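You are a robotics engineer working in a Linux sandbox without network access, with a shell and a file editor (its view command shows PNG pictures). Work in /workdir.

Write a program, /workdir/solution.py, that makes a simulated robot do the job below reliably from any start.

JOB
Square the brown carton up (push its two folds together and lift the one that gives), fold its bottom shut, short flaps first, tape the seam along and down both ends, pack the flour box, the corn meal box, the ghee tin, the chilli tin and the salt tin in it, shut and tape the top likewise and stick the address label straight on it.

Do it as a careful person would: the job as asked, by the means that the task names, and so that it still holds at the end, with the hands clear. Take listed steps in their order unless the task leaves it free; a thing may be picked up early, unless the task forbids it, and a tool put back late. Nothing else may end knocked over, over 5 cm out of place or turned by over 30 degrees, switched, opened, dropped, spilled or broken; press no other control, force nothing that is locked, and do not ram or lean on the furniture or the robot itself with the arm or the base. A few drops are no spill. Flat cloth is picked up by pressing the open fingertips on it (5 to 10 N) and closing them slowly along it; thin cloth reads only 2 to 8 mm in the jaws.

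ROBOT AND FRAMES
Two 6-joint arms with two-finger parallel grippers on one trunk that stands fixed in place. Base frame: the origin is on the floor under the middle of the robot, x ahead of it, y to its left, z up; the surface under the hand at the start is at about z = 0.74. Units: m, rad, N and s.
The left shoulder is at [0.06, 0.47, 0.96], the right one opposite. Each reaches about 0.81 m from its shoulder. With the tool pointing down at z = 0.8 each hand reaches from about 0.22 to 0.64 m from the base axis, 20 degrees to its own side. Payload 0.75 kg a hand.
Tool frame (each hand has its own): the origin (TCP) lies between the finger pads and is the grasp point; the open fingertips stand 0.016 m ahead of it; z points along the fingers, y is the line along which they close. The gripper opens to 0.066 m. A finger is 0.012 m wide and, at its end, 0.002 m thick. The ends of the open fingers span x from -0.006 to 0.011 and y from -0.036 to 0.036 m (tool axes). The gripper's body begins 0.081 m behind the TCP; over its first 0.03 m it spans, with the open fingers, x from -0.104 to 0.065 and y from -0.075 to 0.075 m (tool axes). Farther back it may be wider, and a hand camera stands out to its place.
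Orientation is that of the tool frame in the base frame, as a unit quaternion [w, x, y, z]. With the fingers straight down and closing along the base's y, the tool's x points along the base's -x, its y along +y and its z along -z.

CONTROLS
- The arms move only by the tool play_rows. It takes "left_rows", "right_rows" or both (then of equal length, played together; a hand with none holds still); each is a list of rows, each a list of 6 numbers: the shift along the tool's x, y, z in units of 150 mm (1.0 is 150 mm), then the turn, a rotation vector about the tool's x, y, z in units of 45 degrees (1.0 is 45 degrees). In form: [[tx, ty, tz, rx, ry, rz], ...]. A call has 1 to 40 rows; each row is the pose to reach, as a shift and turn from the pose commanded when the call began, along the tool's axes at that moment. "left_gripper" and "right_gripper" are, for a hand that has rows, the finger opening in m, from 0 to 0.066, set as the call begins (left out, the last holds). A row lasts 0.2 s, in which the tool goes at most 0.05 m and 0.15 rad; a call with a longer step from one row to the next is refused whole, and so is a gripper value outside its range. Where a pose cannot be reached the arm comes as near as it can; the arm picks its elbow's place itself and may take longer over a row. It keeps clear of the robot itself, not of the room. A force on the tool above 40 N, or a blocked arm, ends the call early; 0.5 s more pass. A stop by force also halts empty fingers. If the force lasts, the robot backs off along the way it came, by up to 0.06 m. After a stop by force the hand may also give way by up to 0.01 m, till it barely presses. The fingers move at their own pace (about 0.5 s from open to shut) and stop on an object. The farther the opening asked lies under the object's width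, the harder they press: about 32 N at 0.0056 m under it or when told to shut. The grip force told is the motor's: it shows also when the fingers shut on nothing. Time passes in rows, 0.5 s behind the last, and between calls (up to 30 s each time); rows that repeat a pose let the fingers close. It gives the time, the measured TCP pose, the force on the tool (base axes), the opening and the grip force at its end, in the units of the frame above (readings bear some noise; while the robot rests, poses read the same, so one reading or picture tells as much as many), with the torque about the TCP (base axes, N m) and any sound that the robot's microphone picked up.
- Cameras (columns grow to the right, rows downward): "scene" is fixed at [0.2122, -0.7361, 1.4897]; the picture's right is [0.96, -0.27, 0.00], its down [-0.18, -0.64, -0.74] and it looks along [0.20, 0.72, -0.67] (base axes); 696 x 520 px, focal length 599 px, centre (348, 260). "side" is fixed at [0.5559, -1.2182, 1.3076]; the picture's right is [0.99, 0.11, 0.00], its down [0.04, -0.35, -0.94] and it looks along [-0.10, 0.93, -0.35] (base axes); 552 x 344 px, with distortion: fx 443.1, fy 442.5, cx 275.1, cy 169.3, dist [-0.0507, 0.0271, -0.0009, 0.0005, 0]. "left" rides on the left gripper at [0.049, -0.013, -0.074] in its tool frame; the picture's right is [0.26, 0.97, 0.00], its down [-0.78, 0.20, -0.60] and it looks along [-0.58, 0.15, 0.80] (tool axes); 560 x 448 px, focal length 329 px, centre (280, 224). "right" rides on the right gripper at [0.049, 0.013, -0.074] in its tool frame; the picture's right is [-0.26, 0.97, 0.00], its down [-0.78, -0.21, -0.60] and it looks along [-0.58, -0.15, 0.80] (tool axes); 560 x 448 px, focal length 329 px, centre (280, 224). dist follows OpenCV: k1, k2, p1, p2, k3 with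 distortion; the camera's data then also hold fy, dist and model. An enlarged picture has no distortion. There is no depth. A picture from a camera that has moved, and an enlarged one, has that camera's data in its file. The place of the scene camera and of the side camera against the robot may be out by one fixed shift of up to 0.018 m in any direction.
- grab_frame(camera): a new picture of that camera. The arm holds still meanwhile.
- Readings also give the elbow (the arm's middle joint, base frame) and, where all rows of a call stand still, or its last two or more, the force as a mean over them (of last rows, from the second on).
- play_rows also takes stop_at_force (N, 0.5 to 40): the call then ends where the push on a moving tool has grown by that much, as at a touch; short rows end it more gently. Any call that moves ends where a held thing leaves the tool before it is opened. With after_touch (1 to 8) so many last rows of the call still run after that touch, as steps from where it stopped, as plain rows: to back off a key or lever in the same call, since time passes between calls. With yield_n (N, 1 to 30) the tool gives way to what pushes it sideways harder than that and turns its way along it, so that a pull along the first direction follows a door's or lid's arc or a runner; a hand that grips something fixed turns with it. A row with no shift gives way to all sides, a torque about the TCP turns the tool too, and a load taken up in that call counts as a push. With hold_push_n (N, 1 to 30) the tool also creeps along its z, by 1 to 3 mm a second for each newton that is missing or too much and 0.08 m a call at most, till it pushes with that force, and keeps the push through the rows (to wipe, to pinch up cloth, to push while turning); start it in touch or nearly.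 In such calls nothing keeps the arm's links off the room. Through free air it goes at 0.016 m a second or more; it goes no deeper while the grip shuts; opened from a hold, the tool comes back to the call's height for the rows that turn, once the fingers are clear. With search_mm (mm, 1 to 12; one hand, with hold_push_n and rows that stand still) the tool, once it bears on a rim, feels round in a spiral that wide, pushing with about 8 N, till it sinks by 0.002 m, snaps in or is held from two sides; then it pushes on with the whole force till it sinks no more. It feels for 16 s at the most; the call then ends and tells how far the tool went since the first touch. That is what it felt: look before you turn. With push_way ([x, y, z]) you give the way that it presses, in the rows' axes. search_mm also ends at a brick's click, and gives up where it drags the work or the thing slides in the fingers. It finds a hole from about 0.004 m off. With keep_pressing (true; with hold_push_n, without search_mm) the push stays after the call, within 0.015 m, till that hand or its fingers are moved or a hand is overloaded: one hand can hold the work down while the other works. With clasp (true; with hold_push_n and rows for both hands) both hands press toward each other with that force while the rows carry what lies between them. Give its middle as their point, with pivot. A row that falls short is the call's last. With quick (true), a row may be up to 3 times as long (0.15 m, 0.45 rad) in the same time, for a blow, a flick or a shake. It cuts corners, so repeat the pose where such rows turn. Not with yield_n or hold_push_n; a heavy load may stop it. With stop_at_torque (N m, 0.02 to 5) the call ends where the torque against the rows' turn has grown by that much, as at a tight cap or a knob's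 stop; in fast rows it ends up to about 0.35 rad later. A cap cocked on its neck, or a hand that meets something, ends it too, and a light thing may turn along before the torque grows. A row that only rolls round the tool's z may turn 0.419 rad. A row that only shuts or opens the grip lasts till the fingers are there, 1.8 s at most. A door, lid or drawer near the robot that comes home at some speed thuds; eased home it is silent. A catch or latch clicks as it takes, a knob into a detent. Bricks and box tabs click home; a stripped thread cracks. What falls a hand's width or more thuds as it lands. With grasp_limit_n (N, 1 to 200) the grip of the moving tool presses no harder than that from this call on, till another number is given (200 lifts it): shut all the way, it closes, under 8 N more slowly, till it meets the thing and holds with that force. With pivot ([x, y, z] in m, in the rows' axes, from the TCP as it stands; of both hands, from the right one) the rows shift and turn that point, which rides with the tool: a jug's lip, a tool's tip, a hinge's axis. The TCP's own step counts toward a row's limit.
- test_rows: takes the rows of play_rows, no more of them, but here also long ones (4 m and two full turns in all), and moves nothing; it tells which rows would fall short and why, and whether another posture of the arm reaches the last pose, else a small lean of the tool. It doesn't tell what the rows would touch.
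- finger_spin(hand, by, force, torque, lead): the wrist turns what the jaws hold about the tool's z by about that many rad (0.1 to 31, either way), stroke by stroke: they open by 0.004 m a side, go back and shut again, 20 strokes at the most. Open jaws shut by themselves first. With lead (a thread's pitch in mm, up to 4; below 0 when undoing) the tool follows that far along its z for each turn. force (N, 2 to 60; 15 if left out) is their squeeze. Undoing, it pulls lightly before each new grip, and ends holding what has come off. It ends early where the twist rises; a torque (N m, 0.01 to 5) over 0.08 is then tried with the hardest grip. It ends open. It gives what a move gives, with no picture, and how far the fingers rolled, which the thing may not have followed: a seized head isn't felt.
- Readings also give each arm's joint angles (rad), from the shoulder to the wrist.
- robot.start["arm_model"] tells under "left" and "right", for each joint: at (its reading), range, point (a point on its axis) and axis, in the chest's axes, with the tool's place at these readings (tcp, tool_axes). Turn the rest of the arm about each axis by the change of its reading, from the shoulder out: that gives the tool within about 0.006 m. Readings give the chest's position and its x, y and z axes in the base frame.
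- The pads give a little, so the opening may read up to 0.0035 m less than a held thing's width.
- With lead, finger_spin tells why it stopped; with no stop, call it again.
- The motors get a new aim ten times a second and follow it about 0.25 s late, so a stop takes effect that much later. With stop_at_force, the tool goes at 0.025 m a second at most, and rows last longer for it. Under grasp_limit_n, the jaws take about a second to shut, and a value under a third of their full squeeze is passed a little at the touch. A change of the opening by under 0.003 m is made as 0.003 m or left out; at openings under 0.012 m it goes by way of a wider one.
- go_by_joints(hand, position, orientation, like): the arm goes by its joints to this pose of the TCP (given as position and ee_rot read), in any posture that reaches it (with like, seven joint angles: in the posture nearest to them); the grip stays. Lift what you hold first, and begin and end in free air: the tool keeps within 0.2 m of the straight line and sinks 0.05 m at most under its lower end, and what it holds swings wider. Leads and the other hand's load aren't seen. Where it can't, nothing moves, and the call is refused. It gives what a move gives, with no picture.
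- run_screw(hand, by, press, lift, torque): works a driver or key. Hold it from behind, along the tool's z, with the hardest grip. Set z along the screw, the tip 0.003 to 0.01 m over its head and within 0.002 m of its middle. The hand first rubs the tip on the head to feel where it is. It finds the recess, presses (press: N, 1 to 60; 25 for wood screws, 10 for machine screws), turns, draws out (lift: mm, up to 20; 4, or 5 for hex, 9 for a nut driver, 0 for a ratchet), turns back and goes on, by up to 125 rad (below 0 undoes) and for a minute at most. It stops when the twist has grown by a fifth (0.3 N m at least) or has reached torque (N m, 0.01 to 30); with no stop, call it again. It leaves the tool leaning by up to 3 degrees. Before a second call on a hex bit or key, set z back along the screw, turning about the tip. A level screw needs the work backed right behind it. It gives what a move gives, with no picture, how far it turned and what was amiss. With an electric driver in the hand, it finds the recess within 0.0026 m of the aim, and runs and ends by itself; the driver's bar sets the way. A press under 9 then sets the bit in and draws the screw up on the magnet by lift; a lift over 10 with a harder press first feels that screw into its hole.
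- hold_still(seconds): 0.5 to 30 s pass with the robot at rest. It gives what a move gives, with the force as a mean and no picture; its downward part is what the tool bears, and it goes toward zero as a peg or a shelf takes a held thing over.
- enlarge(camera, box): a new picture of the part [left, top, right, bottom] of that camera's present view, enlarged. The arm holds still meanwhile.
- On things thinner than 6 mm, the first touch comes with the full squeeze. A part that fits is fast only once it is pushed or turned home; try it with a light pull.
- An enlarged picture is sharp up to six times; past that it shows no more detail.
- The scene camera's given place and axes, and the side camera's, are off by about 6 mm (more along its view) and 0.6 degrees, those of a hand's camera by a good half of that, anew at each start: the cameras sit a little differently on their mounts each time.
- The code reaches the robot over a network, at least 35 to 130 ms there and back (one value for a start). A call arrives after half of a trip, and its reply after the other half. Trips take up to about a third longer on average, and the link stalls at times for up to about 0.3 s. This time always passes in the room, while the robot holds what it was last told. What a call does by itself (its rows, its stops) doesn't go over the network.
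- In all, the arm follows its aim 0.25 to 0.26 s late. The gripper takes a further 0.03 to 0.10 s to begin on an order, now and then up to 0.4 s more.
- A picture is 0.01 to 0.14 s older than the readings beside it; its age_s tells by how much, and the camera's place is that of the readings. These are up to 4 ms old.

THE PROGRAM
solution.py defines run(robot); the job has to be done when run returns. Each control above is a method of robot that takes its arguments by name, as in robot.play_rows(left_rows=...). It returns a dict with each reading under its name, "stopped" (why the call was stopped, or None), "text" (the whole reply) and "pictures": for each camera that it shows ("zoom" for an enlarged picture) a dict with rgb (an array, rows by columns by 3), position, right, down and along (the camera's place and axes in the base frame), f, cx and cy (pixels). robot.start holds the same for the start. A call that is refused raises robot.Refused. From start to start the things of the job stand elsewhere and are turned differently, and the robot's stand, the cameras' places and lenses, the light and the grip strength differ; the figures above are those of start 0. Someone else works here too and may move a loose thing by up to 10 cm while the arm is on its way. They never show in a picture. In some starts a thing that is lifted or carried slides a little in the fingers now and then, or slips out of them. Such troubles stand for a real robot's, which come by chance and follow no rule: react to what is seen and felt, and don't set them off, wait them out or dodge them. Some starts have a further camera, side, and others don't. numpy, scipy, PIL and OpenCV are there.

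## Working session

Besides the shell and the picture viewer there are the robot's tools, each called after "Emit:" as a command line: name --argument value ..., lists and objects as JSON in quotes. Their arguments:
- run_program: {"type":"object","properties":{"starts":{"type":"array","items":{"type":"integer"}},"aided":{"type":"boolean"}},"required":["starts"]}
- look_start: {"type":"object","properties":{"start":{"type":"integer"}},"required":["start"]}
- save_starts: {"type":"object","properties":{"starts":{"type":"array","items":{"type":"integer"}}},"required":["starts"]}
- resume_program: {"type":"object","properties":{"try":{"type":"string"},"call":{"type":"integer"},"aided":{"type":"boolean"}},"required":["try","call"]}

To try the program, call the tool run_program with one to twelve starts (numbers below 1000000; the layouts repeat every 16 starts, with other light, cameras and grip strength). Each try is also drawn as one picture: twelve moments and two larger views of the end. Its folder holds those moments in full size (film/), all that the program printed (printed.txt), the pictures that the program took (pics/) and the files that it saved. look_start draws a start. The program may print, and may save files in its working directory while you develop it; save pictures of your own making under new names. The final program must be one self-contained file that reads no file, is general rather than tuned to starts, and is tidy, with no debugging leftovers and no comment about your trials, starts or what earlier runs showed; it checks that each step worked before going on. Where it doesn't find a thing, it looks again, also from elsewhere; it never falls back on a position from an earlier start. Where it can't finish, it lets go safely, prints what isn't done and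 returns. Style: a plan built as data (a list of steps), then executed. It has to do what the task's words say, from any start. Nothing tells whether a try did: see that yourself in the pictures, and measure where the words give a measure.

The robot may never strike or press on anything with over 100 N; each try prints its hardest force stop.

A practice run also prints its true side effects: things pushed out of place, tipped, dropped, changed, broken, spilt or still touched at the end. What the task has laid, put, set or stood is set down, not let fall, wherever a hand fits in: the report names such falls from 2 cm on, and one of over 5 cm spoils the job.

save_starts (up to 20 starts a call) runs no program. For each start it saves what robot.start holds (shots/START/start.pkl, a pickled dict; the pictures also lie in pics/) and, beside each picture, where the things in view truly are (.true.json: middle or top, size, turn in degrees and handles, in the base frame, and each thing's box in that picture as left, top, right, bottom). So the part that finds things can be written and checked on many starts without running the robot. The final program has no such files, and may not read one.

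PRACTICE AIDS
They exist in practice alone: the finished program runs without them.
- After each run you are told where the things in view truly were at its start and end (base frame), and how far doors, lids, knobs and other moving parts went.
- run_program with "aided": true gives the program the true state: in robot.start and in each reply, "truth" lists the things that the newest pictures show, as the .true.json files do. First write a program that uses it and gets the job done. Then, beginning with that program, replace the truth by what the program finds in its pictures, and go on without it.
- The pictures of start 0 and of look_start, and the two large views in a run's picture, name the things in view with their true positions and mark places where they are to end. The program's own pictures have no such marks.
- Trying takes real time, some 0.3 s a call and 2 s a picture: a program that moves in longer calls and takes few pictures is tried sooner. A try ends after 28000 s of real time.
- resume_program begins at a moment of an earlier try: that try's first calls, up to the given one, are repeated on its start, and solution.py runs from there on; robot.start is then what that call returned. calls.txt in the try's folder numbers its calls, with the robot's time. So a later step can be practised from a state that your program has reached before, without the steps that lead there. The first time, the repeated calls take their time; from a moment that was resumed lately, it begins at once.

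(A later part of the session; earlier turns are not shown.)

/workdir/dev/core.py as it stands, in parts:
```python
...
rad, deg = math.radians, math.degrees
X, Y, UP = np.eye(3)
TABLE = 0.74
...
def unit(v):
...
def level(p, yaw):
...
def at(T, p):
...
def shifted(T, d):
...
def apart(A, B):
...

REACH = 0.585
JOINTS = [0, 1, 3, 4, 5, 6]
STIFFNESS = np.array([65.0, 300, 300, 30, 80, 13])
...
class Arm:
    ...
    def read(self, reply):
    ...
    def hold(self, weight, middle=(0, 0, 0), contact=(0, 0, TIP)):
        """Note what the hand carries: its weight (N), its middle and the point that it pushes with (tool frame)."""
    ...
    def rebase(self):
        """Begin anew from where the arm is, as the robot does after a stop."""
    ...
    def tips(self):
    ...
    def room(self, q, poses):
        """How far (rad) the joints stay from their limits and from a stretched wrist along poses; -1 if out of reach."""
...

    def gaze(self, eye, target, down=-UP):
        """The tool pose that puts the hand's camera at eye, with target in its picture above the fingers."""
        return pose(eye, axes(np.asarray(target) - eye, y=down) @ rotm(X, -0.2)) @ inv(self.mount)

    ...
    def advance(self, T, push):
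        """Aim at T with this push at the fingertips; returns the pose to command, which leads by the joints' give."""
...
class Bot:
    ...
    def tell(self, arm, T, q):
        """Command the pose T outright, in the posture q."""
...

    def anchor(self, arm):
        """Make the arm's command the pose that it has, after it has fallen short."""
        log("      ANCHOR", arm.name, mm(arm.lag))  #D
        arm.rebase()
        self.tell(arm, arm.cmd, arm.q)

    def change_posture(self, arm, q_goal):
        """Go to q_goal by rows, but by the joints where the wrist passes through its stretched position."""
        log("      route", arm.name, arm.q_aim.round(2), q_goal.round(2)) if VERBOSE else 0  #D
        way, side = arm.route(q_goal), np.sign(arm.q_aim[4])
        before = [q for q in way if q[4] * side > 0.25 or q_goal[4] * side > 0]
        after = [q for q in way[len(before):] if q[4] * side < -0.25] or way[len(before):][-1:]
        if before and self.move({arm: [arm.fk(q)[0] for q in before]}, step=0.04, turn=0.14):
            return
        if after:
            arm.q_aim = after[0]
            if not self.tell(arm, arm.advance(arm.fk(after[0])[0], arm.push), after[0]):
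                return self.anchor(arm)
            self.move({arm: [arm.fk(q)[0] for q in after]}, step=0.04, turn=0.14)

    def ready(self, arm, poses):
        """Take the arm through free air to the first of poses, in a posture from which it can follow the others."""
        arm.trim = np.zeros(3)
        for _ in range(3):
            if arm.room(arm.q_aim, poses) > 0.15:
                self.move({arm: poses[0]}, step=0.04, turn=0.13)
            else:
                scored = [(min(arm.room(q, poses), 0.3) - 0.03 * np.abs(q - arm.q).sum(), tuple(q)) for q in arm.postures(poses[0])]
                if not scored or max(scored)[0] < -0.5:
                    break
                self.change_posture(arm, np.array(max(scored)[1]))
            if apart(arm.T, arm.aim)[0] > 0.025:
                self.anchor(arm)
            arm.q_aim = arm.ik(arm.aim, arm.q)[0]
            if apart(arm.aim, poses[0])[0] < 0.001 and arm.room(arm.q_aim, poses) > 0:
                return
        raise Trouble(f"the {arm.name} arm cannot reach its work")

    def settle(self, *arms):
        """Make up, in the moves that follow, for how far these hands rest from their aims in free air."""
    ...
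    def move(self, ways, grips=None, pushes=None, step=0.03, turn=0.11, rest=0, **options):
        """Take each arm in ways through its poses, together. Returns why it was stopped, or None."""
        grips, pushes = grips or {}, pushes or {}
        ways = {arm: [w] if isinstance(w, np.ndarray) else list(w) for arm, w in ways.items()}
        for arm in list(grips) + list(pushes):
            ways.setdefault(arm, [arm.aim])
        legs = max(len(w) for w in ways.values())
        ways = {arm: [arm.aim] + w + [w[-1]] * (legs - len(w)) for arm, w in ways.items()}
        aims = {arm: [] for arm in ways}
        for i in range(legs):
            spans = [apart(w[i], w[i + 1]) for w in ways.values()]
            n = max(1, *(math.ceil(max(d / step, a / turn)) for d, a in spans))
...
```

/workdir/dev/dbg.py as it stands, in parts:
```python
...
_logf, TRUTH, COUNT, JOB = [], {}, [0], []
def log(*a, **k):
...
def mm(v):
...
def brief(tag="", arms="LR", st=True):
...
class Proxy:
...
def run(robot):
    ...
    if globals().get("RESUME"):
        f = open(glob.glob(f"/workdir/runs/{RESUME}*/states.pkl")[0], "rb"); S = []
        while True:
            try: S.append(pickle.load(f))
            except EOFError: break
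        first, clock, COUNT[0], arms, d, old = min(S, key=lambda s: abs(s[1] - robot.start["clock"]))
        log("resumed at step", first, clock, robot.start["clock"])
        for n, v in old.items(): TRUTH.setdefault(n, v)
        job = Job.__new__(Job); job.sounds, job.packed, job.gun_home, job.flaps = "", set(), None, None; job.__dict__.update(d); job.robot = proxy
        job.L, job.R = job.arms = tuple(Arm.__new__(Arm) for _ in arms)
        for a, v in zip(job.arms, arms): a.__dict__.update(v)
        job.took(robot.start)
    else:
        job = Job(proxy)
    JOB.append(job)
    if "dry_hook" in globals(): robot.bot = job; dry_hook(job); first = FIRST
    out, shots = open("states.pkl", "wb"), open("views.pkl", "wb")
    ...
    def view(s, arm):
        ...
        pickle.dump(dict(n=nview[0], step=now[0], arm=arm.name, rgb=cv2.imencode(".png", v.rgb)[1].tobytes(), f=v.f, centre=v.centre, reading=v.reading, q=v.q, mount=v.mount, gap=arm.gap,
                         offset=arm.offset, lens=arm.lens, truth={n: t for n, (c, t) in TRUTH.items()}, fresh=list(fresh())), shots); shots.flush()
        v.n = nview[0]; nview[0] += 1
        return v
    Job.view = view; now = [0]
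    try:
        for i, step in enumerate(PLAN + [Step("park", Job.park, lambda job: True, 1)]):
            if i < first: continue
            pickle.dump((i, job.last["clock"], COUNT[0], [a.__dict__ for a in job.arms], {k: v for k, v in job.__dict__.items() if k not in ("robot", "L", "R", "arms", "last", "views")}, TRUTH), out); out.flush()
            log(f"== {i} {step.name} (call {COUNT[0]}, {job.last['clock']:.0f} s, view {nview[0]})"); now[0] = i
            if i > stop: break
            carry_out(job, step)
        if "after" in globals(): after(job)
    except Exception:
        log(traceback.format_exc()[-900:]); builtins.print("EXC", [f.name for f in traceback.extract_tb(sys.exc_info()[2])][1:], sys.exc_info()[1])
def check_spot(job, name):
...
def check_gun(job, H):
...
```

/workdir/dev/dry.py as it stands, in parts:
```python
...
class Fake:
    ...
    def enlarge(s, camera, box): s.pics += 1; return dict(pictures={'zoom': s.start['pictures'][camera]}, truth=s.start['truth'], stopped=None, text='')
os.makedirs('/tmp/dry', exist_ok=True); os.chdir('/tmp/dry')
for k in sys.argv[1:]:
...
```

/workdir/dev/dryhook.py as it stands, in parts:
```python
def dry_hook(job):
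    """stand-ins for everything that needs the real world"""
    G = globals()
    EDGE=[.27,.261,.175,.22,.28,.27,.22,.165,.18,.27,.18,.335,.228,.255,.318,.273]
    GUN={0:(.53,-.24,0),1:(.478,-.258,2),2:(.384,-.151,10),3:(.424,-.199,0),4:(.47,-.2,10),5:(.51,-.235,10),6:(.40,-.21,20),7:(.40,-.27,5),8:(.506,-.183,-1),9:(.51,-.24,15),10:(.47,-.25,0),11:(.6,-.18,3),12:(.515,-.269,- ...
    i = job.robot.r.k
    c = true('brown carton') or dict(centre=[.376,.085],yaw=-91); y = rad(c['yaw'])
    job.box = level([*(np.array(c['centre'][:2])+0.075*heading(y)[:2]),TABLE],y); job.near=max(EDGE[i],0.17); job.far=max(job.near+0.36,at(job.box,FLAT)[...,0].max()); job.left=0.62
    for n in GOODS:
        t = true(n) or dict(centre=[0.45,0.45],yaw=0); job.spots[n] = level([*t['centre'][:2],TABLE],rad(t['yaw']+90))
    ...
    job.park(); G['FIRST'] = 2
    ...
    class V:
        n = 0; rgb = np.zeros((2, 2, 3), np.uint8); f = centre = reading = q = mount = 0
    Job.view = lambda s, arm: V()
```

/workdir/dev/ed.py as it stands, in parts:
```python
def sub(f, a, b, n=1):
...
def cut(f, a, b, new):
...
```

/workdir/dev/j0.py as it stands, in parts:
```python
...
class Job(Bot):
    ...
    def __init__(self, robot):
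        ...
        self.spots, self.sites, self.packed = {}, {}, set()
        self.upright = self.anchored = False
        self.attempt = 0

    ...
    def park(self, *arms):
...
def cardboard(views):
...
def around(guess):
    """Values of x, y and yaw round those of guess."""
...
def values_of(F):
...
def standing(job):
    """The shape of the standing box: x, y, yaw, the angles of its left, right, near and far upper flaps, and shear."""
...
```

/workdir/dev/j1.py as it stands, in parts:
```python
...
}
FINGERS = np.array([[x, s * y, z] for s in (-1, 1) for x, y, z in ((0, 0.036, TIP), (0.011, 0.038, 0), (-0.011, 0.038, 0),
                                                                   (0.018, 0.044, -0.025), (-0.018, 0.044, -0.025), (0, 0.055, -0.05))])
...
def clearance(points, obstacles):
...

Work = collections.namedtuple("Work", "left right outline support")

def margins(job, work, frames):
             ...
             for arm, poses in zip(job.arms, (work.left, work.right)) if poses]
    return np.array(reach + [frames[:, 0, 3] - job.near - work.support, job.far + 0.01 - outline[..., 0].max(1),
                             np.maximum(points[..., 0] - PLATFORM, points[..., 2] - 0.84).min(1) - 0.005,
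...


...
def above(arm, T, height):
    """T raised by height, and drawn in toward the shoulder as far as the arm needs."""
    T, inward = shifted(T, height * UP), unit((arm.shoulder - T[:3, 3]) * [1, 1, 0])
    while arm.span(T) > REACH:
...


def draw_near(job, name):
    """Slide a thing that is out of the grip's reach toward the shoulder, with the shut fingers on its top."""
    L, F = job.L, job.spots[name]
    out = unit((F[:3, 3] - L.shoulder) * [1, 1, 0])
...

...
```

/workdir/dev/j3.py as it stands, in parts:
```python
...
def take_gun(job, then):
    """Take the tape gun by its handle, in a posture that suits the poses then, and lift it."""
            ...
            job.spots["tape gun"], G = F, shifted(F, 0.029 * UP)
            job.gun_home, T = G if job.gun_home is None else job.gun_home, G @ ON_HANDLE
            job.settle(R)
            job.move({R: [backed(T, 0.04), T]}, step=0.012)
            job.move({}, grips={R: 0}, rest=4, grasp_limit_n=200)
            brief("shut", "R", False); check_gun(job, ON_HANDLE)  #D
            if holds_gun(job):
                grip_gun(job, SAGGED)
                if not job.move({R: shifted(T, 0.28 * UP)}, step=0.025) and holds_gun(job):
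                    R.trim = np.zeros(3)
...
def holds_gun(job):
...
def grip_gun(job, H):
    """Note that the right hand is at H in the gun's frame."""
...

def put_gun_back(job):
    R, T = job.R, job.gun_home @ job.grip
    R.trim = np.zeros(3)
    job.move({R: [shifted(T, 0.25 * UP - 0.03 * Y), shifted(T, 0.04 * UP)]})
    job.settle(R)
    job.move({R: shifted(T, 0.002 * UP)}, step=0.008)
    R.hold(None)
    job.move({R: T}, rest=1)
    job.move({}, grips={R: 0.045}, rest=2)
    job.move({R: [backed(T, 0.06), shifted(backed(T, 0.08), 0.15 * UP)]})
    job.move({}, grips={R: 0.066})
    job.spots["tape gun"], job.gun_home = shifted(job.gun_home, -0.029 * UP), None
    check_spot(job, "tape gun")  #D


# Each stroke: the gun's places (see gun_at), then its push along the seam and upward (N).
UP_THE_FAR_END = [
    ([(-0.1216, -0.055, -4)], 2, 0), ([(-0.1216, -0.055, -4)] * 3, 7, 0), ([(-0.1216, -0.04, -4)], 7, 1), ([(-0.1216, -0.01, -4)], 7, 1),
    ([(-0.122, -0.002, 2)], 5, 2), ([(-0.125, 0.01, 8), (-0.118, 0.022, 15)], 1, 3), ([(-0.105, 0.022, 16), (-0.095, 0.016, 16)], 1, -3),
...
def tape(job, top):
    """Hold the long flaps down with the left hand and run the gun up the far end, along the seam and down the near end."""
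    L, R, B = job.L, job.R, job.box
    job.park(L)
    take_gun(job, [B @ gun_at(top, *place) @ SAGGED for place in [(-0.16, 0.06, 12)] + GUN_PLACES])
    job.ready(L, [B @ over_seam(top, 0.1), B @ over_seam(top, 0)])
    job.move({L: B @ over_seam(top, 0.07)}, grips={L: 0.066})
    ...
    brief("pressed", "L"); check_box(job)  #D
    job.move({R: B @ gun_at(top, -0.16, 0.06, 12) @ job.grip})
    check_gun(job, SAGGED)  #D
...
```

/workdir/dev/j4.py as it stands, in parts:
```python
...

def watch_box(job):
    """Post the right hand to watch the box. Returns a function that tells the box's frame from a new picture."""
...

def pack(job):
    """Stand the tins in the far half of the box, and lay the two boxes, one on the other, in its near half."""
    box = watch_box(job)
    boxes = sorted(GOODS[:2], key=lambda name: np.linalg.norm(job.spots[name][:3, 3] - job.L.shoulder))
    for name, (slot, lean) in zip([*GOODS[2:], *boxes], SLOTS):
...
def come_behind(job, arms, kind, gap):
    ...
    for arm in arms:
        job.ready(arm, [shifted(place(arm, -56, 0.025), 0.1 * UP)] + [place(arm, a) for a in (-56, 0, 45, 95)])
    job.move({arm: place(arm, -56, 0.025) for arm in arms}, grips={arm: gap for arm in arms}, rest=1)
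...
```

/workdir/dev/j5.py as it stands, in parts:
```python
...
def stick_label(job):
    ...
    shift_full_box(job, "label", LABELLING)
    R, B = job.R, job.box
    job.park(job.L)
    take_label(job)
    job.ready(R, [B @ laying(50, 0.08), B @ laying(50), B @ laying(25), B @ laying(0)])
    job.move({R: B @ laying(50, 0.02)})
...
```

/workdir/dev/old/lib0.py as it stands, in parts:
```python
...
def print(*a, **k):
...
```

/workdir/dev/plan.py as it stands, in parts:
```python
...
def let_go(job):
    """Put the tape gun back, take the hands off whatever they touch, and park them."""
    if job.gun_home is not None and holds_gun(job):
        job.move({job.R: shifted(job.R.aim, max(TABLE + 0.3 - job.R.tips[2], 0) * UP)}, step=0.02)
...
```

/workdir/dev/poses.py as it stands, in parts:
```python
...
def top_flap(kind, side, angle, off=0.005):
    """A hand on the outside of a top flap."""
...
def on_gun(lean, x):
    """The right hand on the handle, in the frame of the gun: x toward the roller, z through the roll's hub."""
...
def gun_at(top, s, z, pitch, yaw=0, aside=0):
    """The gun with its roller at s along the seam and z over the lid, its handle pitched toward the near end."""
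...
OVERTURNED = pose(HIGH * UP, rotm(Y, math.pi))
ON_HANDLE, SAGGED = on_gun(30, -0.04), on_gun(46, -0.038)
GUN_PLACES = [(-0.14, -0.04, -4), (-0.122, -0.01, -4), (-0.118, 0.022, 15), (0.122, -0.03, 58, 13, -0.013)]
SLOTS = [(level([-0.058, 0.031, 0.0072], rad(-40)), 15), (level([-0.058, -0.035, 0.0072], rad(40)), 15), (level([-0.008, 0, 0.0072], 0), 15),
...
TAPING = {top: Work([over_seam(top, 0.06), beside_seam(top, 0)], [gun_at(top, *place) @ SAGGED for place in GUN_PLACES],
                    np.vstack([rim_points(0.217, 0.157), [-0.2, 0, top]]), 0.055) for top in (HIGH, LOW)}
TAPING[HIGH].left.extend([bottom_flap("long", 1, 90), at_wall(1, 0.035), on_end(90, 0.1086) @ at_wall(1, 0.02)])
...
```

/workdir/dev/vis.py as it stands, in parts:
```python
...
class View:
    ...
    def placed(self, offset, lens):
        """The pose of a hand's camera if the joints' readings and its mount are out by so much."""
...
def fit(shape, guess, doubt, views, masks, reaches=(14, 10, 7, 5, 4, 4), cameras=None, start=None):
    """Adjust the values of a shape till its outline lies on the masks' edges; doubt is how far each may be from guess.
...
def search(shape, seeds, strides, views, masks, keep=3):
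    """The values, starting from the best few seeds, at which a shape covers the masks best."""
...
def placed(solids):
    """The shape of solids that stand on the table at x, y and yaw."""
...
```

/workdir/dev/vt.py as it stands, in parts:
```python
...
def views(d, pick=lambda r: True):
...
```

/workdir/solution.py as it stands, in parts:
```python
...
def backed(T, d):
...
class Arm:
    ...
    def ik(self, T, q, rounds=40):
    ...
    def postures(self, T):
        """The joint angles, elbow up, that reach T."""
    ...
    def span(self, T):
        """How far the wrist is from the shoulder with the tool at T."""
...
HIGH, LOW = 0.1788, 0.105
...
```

```bash
cd /workdir/dev; cat ed.py; cat > /tmp/e.py <<'EOF'
exec(open('ed.py').read())
# anchor keeps the slack
cut('core.py', '    def anchor(self, arm):', '    def change_posture', '''    def anchor(self, arm):
        """Make the arm's command the one that keeps it where it is, after it has fallen short."""
        log("      ANCHOR", arm.name, mm(arm.lag))  #D
        slack = arm.slack
        arm.rebase()
        arm.slack = slack
        arm.cmd = arm.advance(arm.aim, arm.push)
        self.tell(arm, arm.cmd, arm.q)

''')
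sub('core.py', '''        arm.trim = np.zeros(3)
        for _ in range(3):
            if arm.room(arm.q_aim, poses) > 0.15:''', '''        arm.trim = np.zeros(3)
        for attempt in range(3):
            if attempt and arm.tips[2] < TABLE + 0.2:
                self.move({arm: shifted(arm.aim, 0.06 * UP)})
            if arm.room(arm.q_aim, poses) > 0.15:''')
# the hand at the gun must clear the box
sub('j1.py', 'Work = collections.namedtuple("Work", "left right outline support")', 'Work = collections.namedtuple("Work", "left right outline support uses_gun", defaults=[False])')
sub('j1.py', '''FINGERS = np.array''', '''HAND_AT_GUN = np.array([[x, 0.04, 0] for x in (-0.085, -0.11, -0.135)])
FINGERS = np.array''')
sub('j1.py', '''    return np.array(reach + [frames''', '''    if work.uses_gun:
        reach.append(clearance(outline, np.array([[*p[:2], 0.03, 9] for p in at(job.spots["tape gun"], HAND_AT_GUN)])))
    return np.array(reach + [frames''')
sub('poses.py', "[-0.2, 0, top]]), 0.055) for top", "[-0.2, 0, top]]), 0.055, True) for top")
# gun back the way it was taken
cut('j3.py', 'def put_gun_back(job):', '# Each stroke', '''def put_gun_back(job):
    """Lay the gun down where it was taken: its head touches first, and the handle turns back in the fingers."""
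    R, T = job.R, job.gun_home @ ON_HANDLE
    R.trim = np.zeros(3)
    job.move({R: [shifted(T, 0.28 * UP - 0.03 * Y), shifted(T, 0.08 * UP)]})
    job.settle(R)
    job.move({R: shifted(T, 0.02 * UP)}, step=0.012)
    R.hold(None)
    job.move({R: T}, step=0.006, rest=1)
    brief("gun down", "R", False); check_gun(job, ON_HANDLE)  #D
    job.move({}, grips={R: 0.045}, rest=2)
    job.move({R: [shifted(T, 0.05 * UP), shifted(T, 0.25 * UP)]})
    job.move({}, grips={R: 0.066})
    job.spots["tape gun"], job.has_gun = shifted(job.gun_home, -0.029 * UP), False
    check_spot(job, "tape gun")  #D


''')
sub('j3.py', '''            job.gun_home, T = G if job.gun_home is None else job.gun_home, G @ ON_HANDLE
''', '''            if job.gun_home is None or not job.has_gun and apart(G, job.gun_home)[0] > 0.05:
                job.gun_home = G
            T = G @ ON_HANDLE
''')
sub('j3.py', '''                grip_gun(job, SAGGED)
''', '''                job.has_gun = True
                grip_gun(job, SAGGED)
''')
sub('j3.py', '''            job.move({}, grips={R: 0}, rest=4, grasp_limit_n=200)
''', '''            brief("at gun", "R", False); log("      force", job.last["right_contact_force"])  #D
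            job.move({}, grips={R: 0}, rest=4, grasp_limit_n=200)
''')
sub('j0.py', 'self.upright = self.anchored = False', 'self.upright = self.anchored = self.has_gun = False')
sub('plan.py', 'if job.gun_home is not None and holds_gun(job):', 'if job.has_gun and holds_gun(job):')
# watch the box
cut('j4.py', 'def watch_box(job):', 'def pack(job):', '')
s = open('j0.py').read()
open('j0.py', 'w').write(s + '''

def watch_box(job, view):
    """A function that tells where the box has gone since this view, from a new picture of the same hand in the same place."""
    B, shape = job.box, placed(standing(job)([0, 0, 0, *np.radians(job.flaps), 0]) - TABLE * UP)

    def seen(guess, view):
        masks = cardboard([view])
        for start in (lambda: guess, lambda: search(shape, around(guess), [0.02, 0.02, 0.1], [view], masks)[0]):
            x, share, n = fit(shape, start(), [0.03, 0.03, 0.15], [view], masks, (22, 16, 12, 8, 6, 5, 5))
            log("      watch", mm(x[:2]), round(deg(x[2]), 1), round(share, 2), n)  #D
            if share > 0.6 and n > 40:
                return x
        return guess

    first = last = seen(np.array(values_of(B)), view)

    def frame():
        nonlocal last
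        last = seen(last, job.view(view.arm))
        x = values_of(B) + last - first
        job.box = level([*x[:2], TABLE], x[2])
        return job.box

    return frame
''')
sub('j4.py', '''    box = watch_box(job)
''', '''    R, B = job.R, job.box
    job.ready(R, [R.gaze(np.array([max(B[0, 3] - 0.08, 0.25), B[1, 3] - 0.33, TABLE + 0.4]), B[:3, 3] + 0.08 * UP)])
    box = watch_box(job, job.view(R))
''')
sub('j3.py', '''    L, R, B = job.L, job.R, job.box
    job.park(L)
    take_gun(job, [B @ gun_at(top, *place) @ SAGGED for place in [(-0.16, 0.06, 12)] + GUN_PLACES])
''', '''    L, R = job.L, job.R
    box = watch_box(job, job.views[0])
    take_gun(job, [job.box @ gun_at(top, *place) @ SAGGED for place in [(-0.16, 0.06, 12)] + GUN_PLACES])
    B = box()
''')
sub('dbg.py', '''if k not in ("robot", "L", "R", "arms", "last", "views")}, TRUTH), out)''', '''if k not in ("robot", "L", "R", "arms", "last", "views")}, TRUTH), out)''')
sub('dbg.py', '''job.sounds, job.packed, job.gun_home, job.flaps = "", set(), None, None;''', '''job.sounds, job.packed, job.gun_home, job.flaps, job.has_gun = "", set(), None, None, False;''')
sub('dbg.py', '''            if i > stop: break
''', '''            if i > stop: break
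            if "views" not in job.__dict__ and job.flaps is not None: job.views = [job.view(a) for a in job.arms]
''')
EOF
python3 /tmp/e.py; sed -i 's/n = 0; rgb = np.zeros/arm = None; n = 0; rgb = np.zeros/; s/Job.view = lambda s, arm: V()/Job.view = lambda s, arm: V(); G["standing"] = lambda job: lambda v: np.zeros((1, 8, 3))/' dryhook.py; ./b; (time python3 dry.py 0 1 2 3 4 5 6 7 > /tmp/d1.txt 2>&1) 2>&1 | grep real & sed 's#/tmp/dry#/tmp/dry2#g' dry.py > /tmp/dry2.py; python3 /tmp/dry2.py 8 9 10 11 12 13 14 15 > /tmp/d2.txt 2>&1; wait; cat /tmp/d1.txt /tmp/d2.txt
```

```text
def sub(f, a, b, n=1):
    s=open(f).read(); assert a in s, (f, a); open(f,'w').write(s.replace(a,b) if n==0 else s.replace(a,b,n))
def cut(f, a, b, new):
    s=open(f).read(); i=s.index(a); j=s.index(b,i) if b else len(s); open(f,'w').write(s[:i]+new+s[j:])
real	0m49.885s
EXC ['carry_out', 'tape_bottom', 'tape', 'frame', 'view'] 'NoneType' object has no attribute 'name'
start 0: 137 calls, 322 s 4 == 7 tape the bottom (call 130
EXC ['carry_out', 'tape_bottom', 'tape', 'frame', 'view'] 'NoneType' object has no attribute 'name'
start 1: 98 calls, 229 s 0 == 7 tape the bottom (call 91,
EXC ['carry_out', 'tape_bottom', 'tape', 'frame', 'view'] 'NoneType' object has no attribute 'name'
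start 2: 108 calls, 259 s 0 == 7 tape the bottom (call 101
EXC ['carry_out', 'tape_bottom', 'tape', 'frame', 'view'] 'NoneType' object has no attribute 'name'
start 3: 107 calls, 254 s 0 == 7 tape the bottom (call 100
EXC ['carry_out', 'tape_bottom', 'tape', 'frame', 'view'] 'NoneType' object has no attribute 'name'
start 4: 124 calls, 300 s 2 == 7 tape the bottom (call 117
EXC ['carry_out', 'tape_bottom', 'tape', 'frame', 'view'] 'NoneType' object has no attribute 'name'
start 5: 124 calls, 300 s 2 == 7 tape the bottom (call 117
EXC ['carry_out', 'tape_bottom', 'tape', 'frame', 'view'] 'NoneType' object has no attribute 'name'
start 6: 139 calls, 339 s 4 == 7 tape the bottom (call 132
EXC ['carry_out', 'tape_bottom', 'tape', 'frame', 'view'] 'NoneType' object has no attribute 'name'
start 7: 98 calls, 231 s 0 == 7 tape the bottom (call 91,
EXC ['carry_out', 'tape_bottom', 'tape', 'frame', 'view'] 'NoneType' object has no attribute 'name'
start 8: 108 calls, 259 s 0 == 7 tape the bottom (call 101
EXC ['carry_out', 'tape_bottom', 'tape', 'frame', 'view'] 'NoneType' object has no attribute 'name'
start 9: 124 calls, 300 s 2 == 7 tape the bottom (call 117
EXC ['carry_out', 'tape_bottom', 'tape', 'frame', 'view'] 'NoneType' object has no attribute 'name'
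start 10: 138 calls, 325 s 4 == 7 tape the bottom (call 131
EXC ['carry_out', 'tape_bottom', 'tape', 'take_gun', 'ready'] the right arm cannot reach its work
start 11: 102 calls, 241 s 0 == 7 tape the bottom (call 101
EXC ['carry_out', 'tape_bottom', 'tape', 'frame', 'view'] 'NoneType' object has no attribute 'name'
start 12: 138 calls, 329 s 4 == 7 tape the bottom (call 131
EXC ['carry_out', 'tape_bottom', 'tape', 'take_gun', 'ready'] the right arm cannot reach its work
start 13: 132 calls, 309 s 4 == 7 tape the bottom (call 131
EXC ['carry_out', 'tape_bottom', 'tape', 'take_gun', 'ready'] the right arm cannot reach its work
start 14: 118 calls, 281 s 2 == 7 tape the bottom (call 117
EXC ['carry_out', 'tape_bottom', 'tape', 'frame', 'view'] 'NoneType' object has no attribute 'name'
start 15: 123 calls, 296 s 2 == 7 tape the bottom (call 116
```

```bash
cd /workdir/dev; sed -i 's/Job.view = lambda s, arm: V();/Job.view = lambda s, arm: type("W", (V,), dict(arm=arm))();/' dryhook.py; cat > /tmp/t1.py <<'EOF'
import sys, os
sys.argv = ['dry.py']
exec(open('/workdir/dev/dry.py').read())
def setup(k, stop):
    G = {'__name__': 'solution'}; exec(compile(open('/workdir/solution.py').read() + open('/workdir/dev/dryhook.py').read() + f"\nSTOP={stop}\n", 'solution.py', 'exec'), G)
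    f = Fake(k); G['run'](f); return G, G['JOB'][0]
EOF
cat > /tmp/t2.py <<'EOF'
exec(open('/tmp/t1.py').read())
for k in (11, 13, 14):
    G, job = setup(k, 6); globals().update({n: v for n, v in G.items() if n not in ('run',)})
    print(k, [l.strip() for l in open('log.txt') if 'site' in l])
    R = job.R; T = shifted(job.spots['tape gun'], 0.029*UP) @ ON_HANDLE
    poses = [shifted(T, 0.2 * UP), backed(T, 0.06), T, shifted(T, 0.28 * UP)] + [job.box @ gun_at(HIGH, *p) @ SAGGED for p in [(-0.16, 0.06, 12)] + GUN_PLACES]
    for q in R.postures(poses[0]):
        print(' q', q.round(2), [round(R.room(q, poses[:i+1]), 2) for i in range(len(poses))])
    print(' spans', [round(R.span(P), 3) for P in poses])
    q = R.postures(poses[0])[0]
    for P in poses: q = R.ik(P, q)[0]; print('   ', q.round(2))
print(R.limits)
EOF
python3 /tmp/t2.py
```

```text
11 ['site [440,60] -95 [132,17,20,120,117,14]', 'site [390,0] 155 [29,-8,1,0,134,44,48]', 'site [435,40] 90 [10,15,10,185,175,42]', 'site [420,70] 135 [6,2,10,101,61,51]', 'site [420,30] 145 [34,16,21,30,121,63,39]', 'site [405,-10] 150 [13,20,167,70,49]']
 q [ 0.59  0.45  1.37 -0.34  0.89 -2.44] [np.float64(0.61), np.float64(0.5), np.float64(0.44), np.float64(0.44), -1.0, -1.0, -1.0, -1.0, -1.0]
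 q [ 0.59  0.45  1.37  2.8  -0.89  0.7 ] [np.float64(0.25), np.float64(0.25), np.float64(0.25), np.float64(0.2), -1.0, -1.0, -1.0, -1.0, -1.0]
 spans [np.float64(0.504), np.float64(0.45), np.float64(0.475), np.float64(0.536), np.float64(0.608), np.float64(0.588), np.float64(0.593), np.float64(0.565), np.float64(0.49)]
    [ 0.59  0.45  1.37 -0.34  0.89 -2.44]
    [ 0.63  0.6   1.67 -0.6   0.5  -2.09]
    [ 0.59  0.78  1.53 -0.64  0.45 -2.08]
    [ 0.59  0.41  1.16 -0.29  1.12 -2.53]
    [ 0.67  0.76  0.2   0.18  1.41 -0.51]
    [ 0.54  0.69  0.68  0.49  1.16 -0.62]
    [ 0.57  0.67  0.62  0.46  1.22 -0.55]
    [ 0.78  0.42  0.93  0.08  0.99 -0.48]
    [ 1.7   0.48  1.45 -1.33  0.98  0.59]
13 ['site [450,50] -95 [118,18,110,34,125,17]', 'site [370,-10] 155 [44,12,87,60,77,24,40]', 'site [375,-10] 90 [26,88,30,169,115,42]', 'site [380,40] 140 [14,37,50,59,15,39]', 'site [380,30] 145 [69,13,112,70,85,63,87]', 'site [375,0] 150 [13,70,120,40,73]']
 q [ 0.53 -0.01  2.03 -0.23  0.62 -2.72] [np.float64(0.34), np.float64(0.16), np.float64(0.14), -1.0, -1.0, -1.0, -1.0, -1.0, -1.0]
 q [ 0.53 -0.01  2.03  2.91 -0.62  0.42] [np.float64(0.14), np.float64(0.14), np.float64(0.14), -1.0, -1.0, -1.0, -1.0, -1.0, -1.0]
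 spans [np.float64(0.368), np.float64(0.298), np.float64(0.328), np.float64(0.411), np.float64(0.59), np.float64(0.568), np.float64(0.573), np.float64(0.547), np.float64(0.483)]
    [ 0.53 -0.01  2.03 -0.23  0.62 -2.72]
    [ 0.56  0.26  2.31 -1.15  0.16 -1.74]
    [ 0.53  0.48  2.19 -1.88  0.14 -1.02]
    [ 0.53 -0.09  1.85 -0.17  0.89 -2.8 ]
    [ 0.68  0.51  0.65  0.19  1.21 -0.54]
    [ 0.55  0.57  0.91  0.51  1.07 -0.67]
    [ 0.58  0.54  0.86  0.47  1.13 -0.6 ]
    [ 0.79  0.33  1.08  0.07  0.93 -0.47]
    [ 1.75  0.45  1.49 -1.33  1.02  0.62]
14 ['site [413,100] -105 [139,12,10,103,66,16]', 'site [373,20] 155 [52,-5,0,0,134,27,40]', 'site [428,40] 90 [15,19,20,175,168,21]', 'site [403,60] 135 [15,21,10,101,44,19]', 'site [393,50] 150 [85,12,24,20,122,63,39]', 'site [388,40] 165 [16,20,175,44,55]']
 q [ 0.7   0.31  1.59 -0.35  0.81 -2.43] [np.float64(0.62), np.float64(0.42), np.float64(0.35), np.float64(0.35), -1.0, -1.0, -1.0, -1.0, -1.0]
 q [ 0.7   0.31  1.59  2.79 -0.81  0.71] [np.float64(0.27), np.float64(0.27), np.float64(0.27), np.float64(0.21), -1.0, -1.0, -1.0, -1.0, -1.0]
 spans [np.float64(0.464), np.float64(0.407), np.float64(0.433), np.float64(0.499), np.float64(0.608), np.float64(0.585), np.float64(0.59), np.float64(0.567), np.float64(0.511)]
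    [ 0.7   0.31  1.59 -0.35  0.81 -2.43]
    [ 0.73  0.5   1.87 -0.71  0.42 -1.98]
    [ 0.7   0.68  1.75 -0.8   0.35 -1.91]
    [ 0.7   0.25  1.4  -0.29  1.04 -2.53]
    [ 0.72  0.76  0.2   0.15  1.41 -0.47]
    [ 0.59  0.67  0.73  0.46  1.12 -0.58]
    [ 0.62  0.65  0.65  0.43  1.19 -0.51]
    [ 0.83  0.44  0.91  0.03  0.99 -0.41]
    [ 1.73  0.55  1.33 -1.29  1.02  0.54]
[[-3.054  3.054]
 [-1.815  1.222]
 [ 0.035  3.107]
 [-3.054  3.054]
 [-1.833  2.199]
 [-3.054  3.054]]
```

```bash
cd /workdir/dev; cat > /tmp/e.py <<'EOF'
exec(open('ed.py').read())
sub('poses.py', 'ON_HANDLE, SAGGED = on_gun(30, -0.04), on_gun(46, -0.038)', 'ON_HANDLE, SAGGED = on_gun(16, -0.044), on_gun(46, -0.038)')
sub('j1.py', 'for x in (-0.085, -0.11, -0.135)])', 'for x in (-0.06, -0.08, -0.1)])')
sub('j1.py', '[[*p[:2], 0.03, 9]', '[[*p[:2], 0.018, 9]')
sub('poses.py', 'GUN_PLACES = [', 'BEFORE_THE_FAR_END = (-0.155, 0.04, 8, 0, 0.045)\nGUN_PLACES = [')
sub('j3.py', '[(-0.16, 0.06, 12)] + GUN_PLACES', '[BEFORE_THE_FAR_END] + GUN_PLACES')
sub('j3.py', 'gun_at(top, -0.16, 0.06, 12)', 'gun_at(top, *BEFORE_THE_FAR_END)')
sub('j3.py', 'shifted(T, 0.08 * UP)]})\n    job.settle(R)', 'shifted(T, 0.12 * UP)]})\n    job.settle(R)')
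sub('j3.py', 'job.move({R: shifted(T, 0.28 * UP)}, step=0.025)', 'job.move({R: shifted(T, 0.28 * UP)}, step=0.02)')
EOF
python3 /tmp/e.py; cat > dr <<'EOF'
#!/bin/bash
cd /workdir/dev; sed 's#/tmp/dry#/tmp/dry2#g' dry.py > /tmp/dry2.py
python3 dry.py 0 1 2 3 4 5 6 7 > /tmp/d1.txt 2>&1 &
python3 /tmp/dry2.py 8 9 10 11 12 13 14 15 > /tmp/d2.txt 2>&1; wait; cat /tmp/d1.txt /tmp/d2.txt
EOF
chmod +x dr; ./b; ./dr
```

```text
start 0: 485 calls, 1114 s 4 == 15 park (call 483, 1106 s, 
start 1: 450 calls, 1043 s 0 == 15 park (call 448, 1035 s, 
start 2: 464 calls, 1087 s 0 == 15 park (call 462, 1079 s, 
start 3: 463 calls, 1084 s 0 == 15 park (call 461, 1076 s, 
start 4: 470 calls, 1093 s 2 == 15 park (call 468, 1086 s, 
start 5: 472 calls, 1090 s 2 == 15 park (call 470, 1083 s, 
start 6: 484 calls, 1132 s 4 == 15 park (call 482, 1124 s, 
start 7: 456 calls, 1079 s 0 == 15 park (call 454, 1071 s, 
start 8: 466 calls, 1105 s 0 == 15 park (call 464, 1097 s, 
start 9: 470 calls, 1097 s 2 == 15 park (call 468, 1089 s, 
start 10: 499 calls, 1160 s 4 == 15 park (call 497, 1152 s, 
9 DRY: unreachable left 0.003 [0.495 0.145 1.015] [ 0.48  0.96  0.25  0.52  2.03 -1.67]
EXC ['carry_out', 'fold_top_short', 'come_behind', 'ready'] the right arm cannot reach its work
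start 11: 289 calls, 713 s 0 == 11 fold the top's short fla
start 12: 482 calls, 1123 s 4 == 15 park (call 480, 1116 s, 
start 13: 495 calls, 1165 s 4 == 15 park (call 493, 1158 s, 
start 14: 481 calls, 1141 s 2 == 15 park (call 479, 1134 s, 
start 15: 482 calls, 1121 s 2 == 15 park (call 480, 1113 s, 
```

```bash
cd /workdir/dev; cat > /tmp/t2.py <<'EOF'
exec(open('/tmp/t1.py').read())
for k in (11,):
    G, job = setup(k, 10); globals().update({n: v for n, v in G.items() if n not in ('run',)})
    print(k, [l.strip() for l in open('log.txt') if 'site' in l])
    R = job.R; B = job.box
    place = lambda arm, angle, off=0.005: B @ top_flap('short', arm.side, angle, off)
    poses = [shifted(place(R, -56, 0.025), 0.1 * UP)] + [place(R, a) for a in (-56, 0, 45, 95)]
    print(' spans', [round(R.span(P), 3) for P in poses])
    for q in R.postures(poses[0]):
        print(' q', q.round(2), [round(float(R.room(q, poses[:i+1])), 2) for i in range(len(poses))])
EOF
python3 /tmp/t2.py
```

```text
9 DRY: unreachable left 0.003 [0.495 0.145 1.015] [ 0.48  0.96  0.25  0.52  2.03 -1.67]
11 ['site [440,60] -95 [132,17,20,120,117,14]', 'site [400,-40] 155 [4,3,7,10,124,54,25]', 'site [435,40] 90 [10,15,10,185,175,42]', 'site [420,70] 135 [6,2,10,101,61,51]', 'site [420,30] 145 [34,16,42,30,121,63,39]', 'site [405,-10] 150 [13,20,167,70,49]']
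 spans [np.float64(0.608), np.float64(0.579), np.float64(0.582), np.float64(0.58), np.float64(0.573)]
```

```bash
cd /workdir/dev; cat > /tmp/e.py <<'EOF'
exec(open('ed.py').read())
sub('core.py', 'REACH = 0.585\n', 'REACH, FULL_REACH = 0.585, 0.599\n')
sub('core.py', '''    def gaze(self''', '''    def drawn_in(self, T, reach=FULL_REACH):
        """T, shifted level toward the shoulder as far as it takes to bring the wrist within reach."""
        d = at(T, [0, 0, -0.2]) - self.shoulder
        beyond = np.linalg.norm(d[:2]) - math.sqrt(max(reach ** 2 - d[2] ** 2, 0))
        return shifted(T, -beyond * unit(d * [1, 1, 0])) if beyond > 0 else T

    def gaze(self''')
sub('core.py', '''        arm.trim = np.zeros(3)
        for attempt''', '''        arm.trim, poses = np.zeros(3), [arm.drawn_in(T) for T in poses]
        for attempt''')
sub('core.py', '''{arm: [w] if isinstance(w, np.ndarray) else list(w) for arm, w in ways.items()}''', '''{arm: [arm.drawn_in(T) for T in np.reshape(w, (-1, 4, 4))] for arm, w in ways.items()}''')
cut('j1.py', '''    T, inward = shifted(T, height * UP)''', '\n\ndef draw_near', '''    return arm.drawn_in(shifted(T, height * UP), REACH)
''')
sub('j4.py', 'job.ready(arm, [shifted(place(arm, -56, 0.025), 0.1 * UP)]', 'job.ready(arm, [above(arm, place(arm, -56, 0.025), 0.1)]')
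EOF
python3 /tmp/e.py; ./b; python3 dry.py 11 1
```

```text
start 11: 464 calls, 1096 s 0 == 15 park (call 462, 1088 s, 
start 1: 450 calls, 1043 s 0 == 15 park (call 448, 1035 s, 
```

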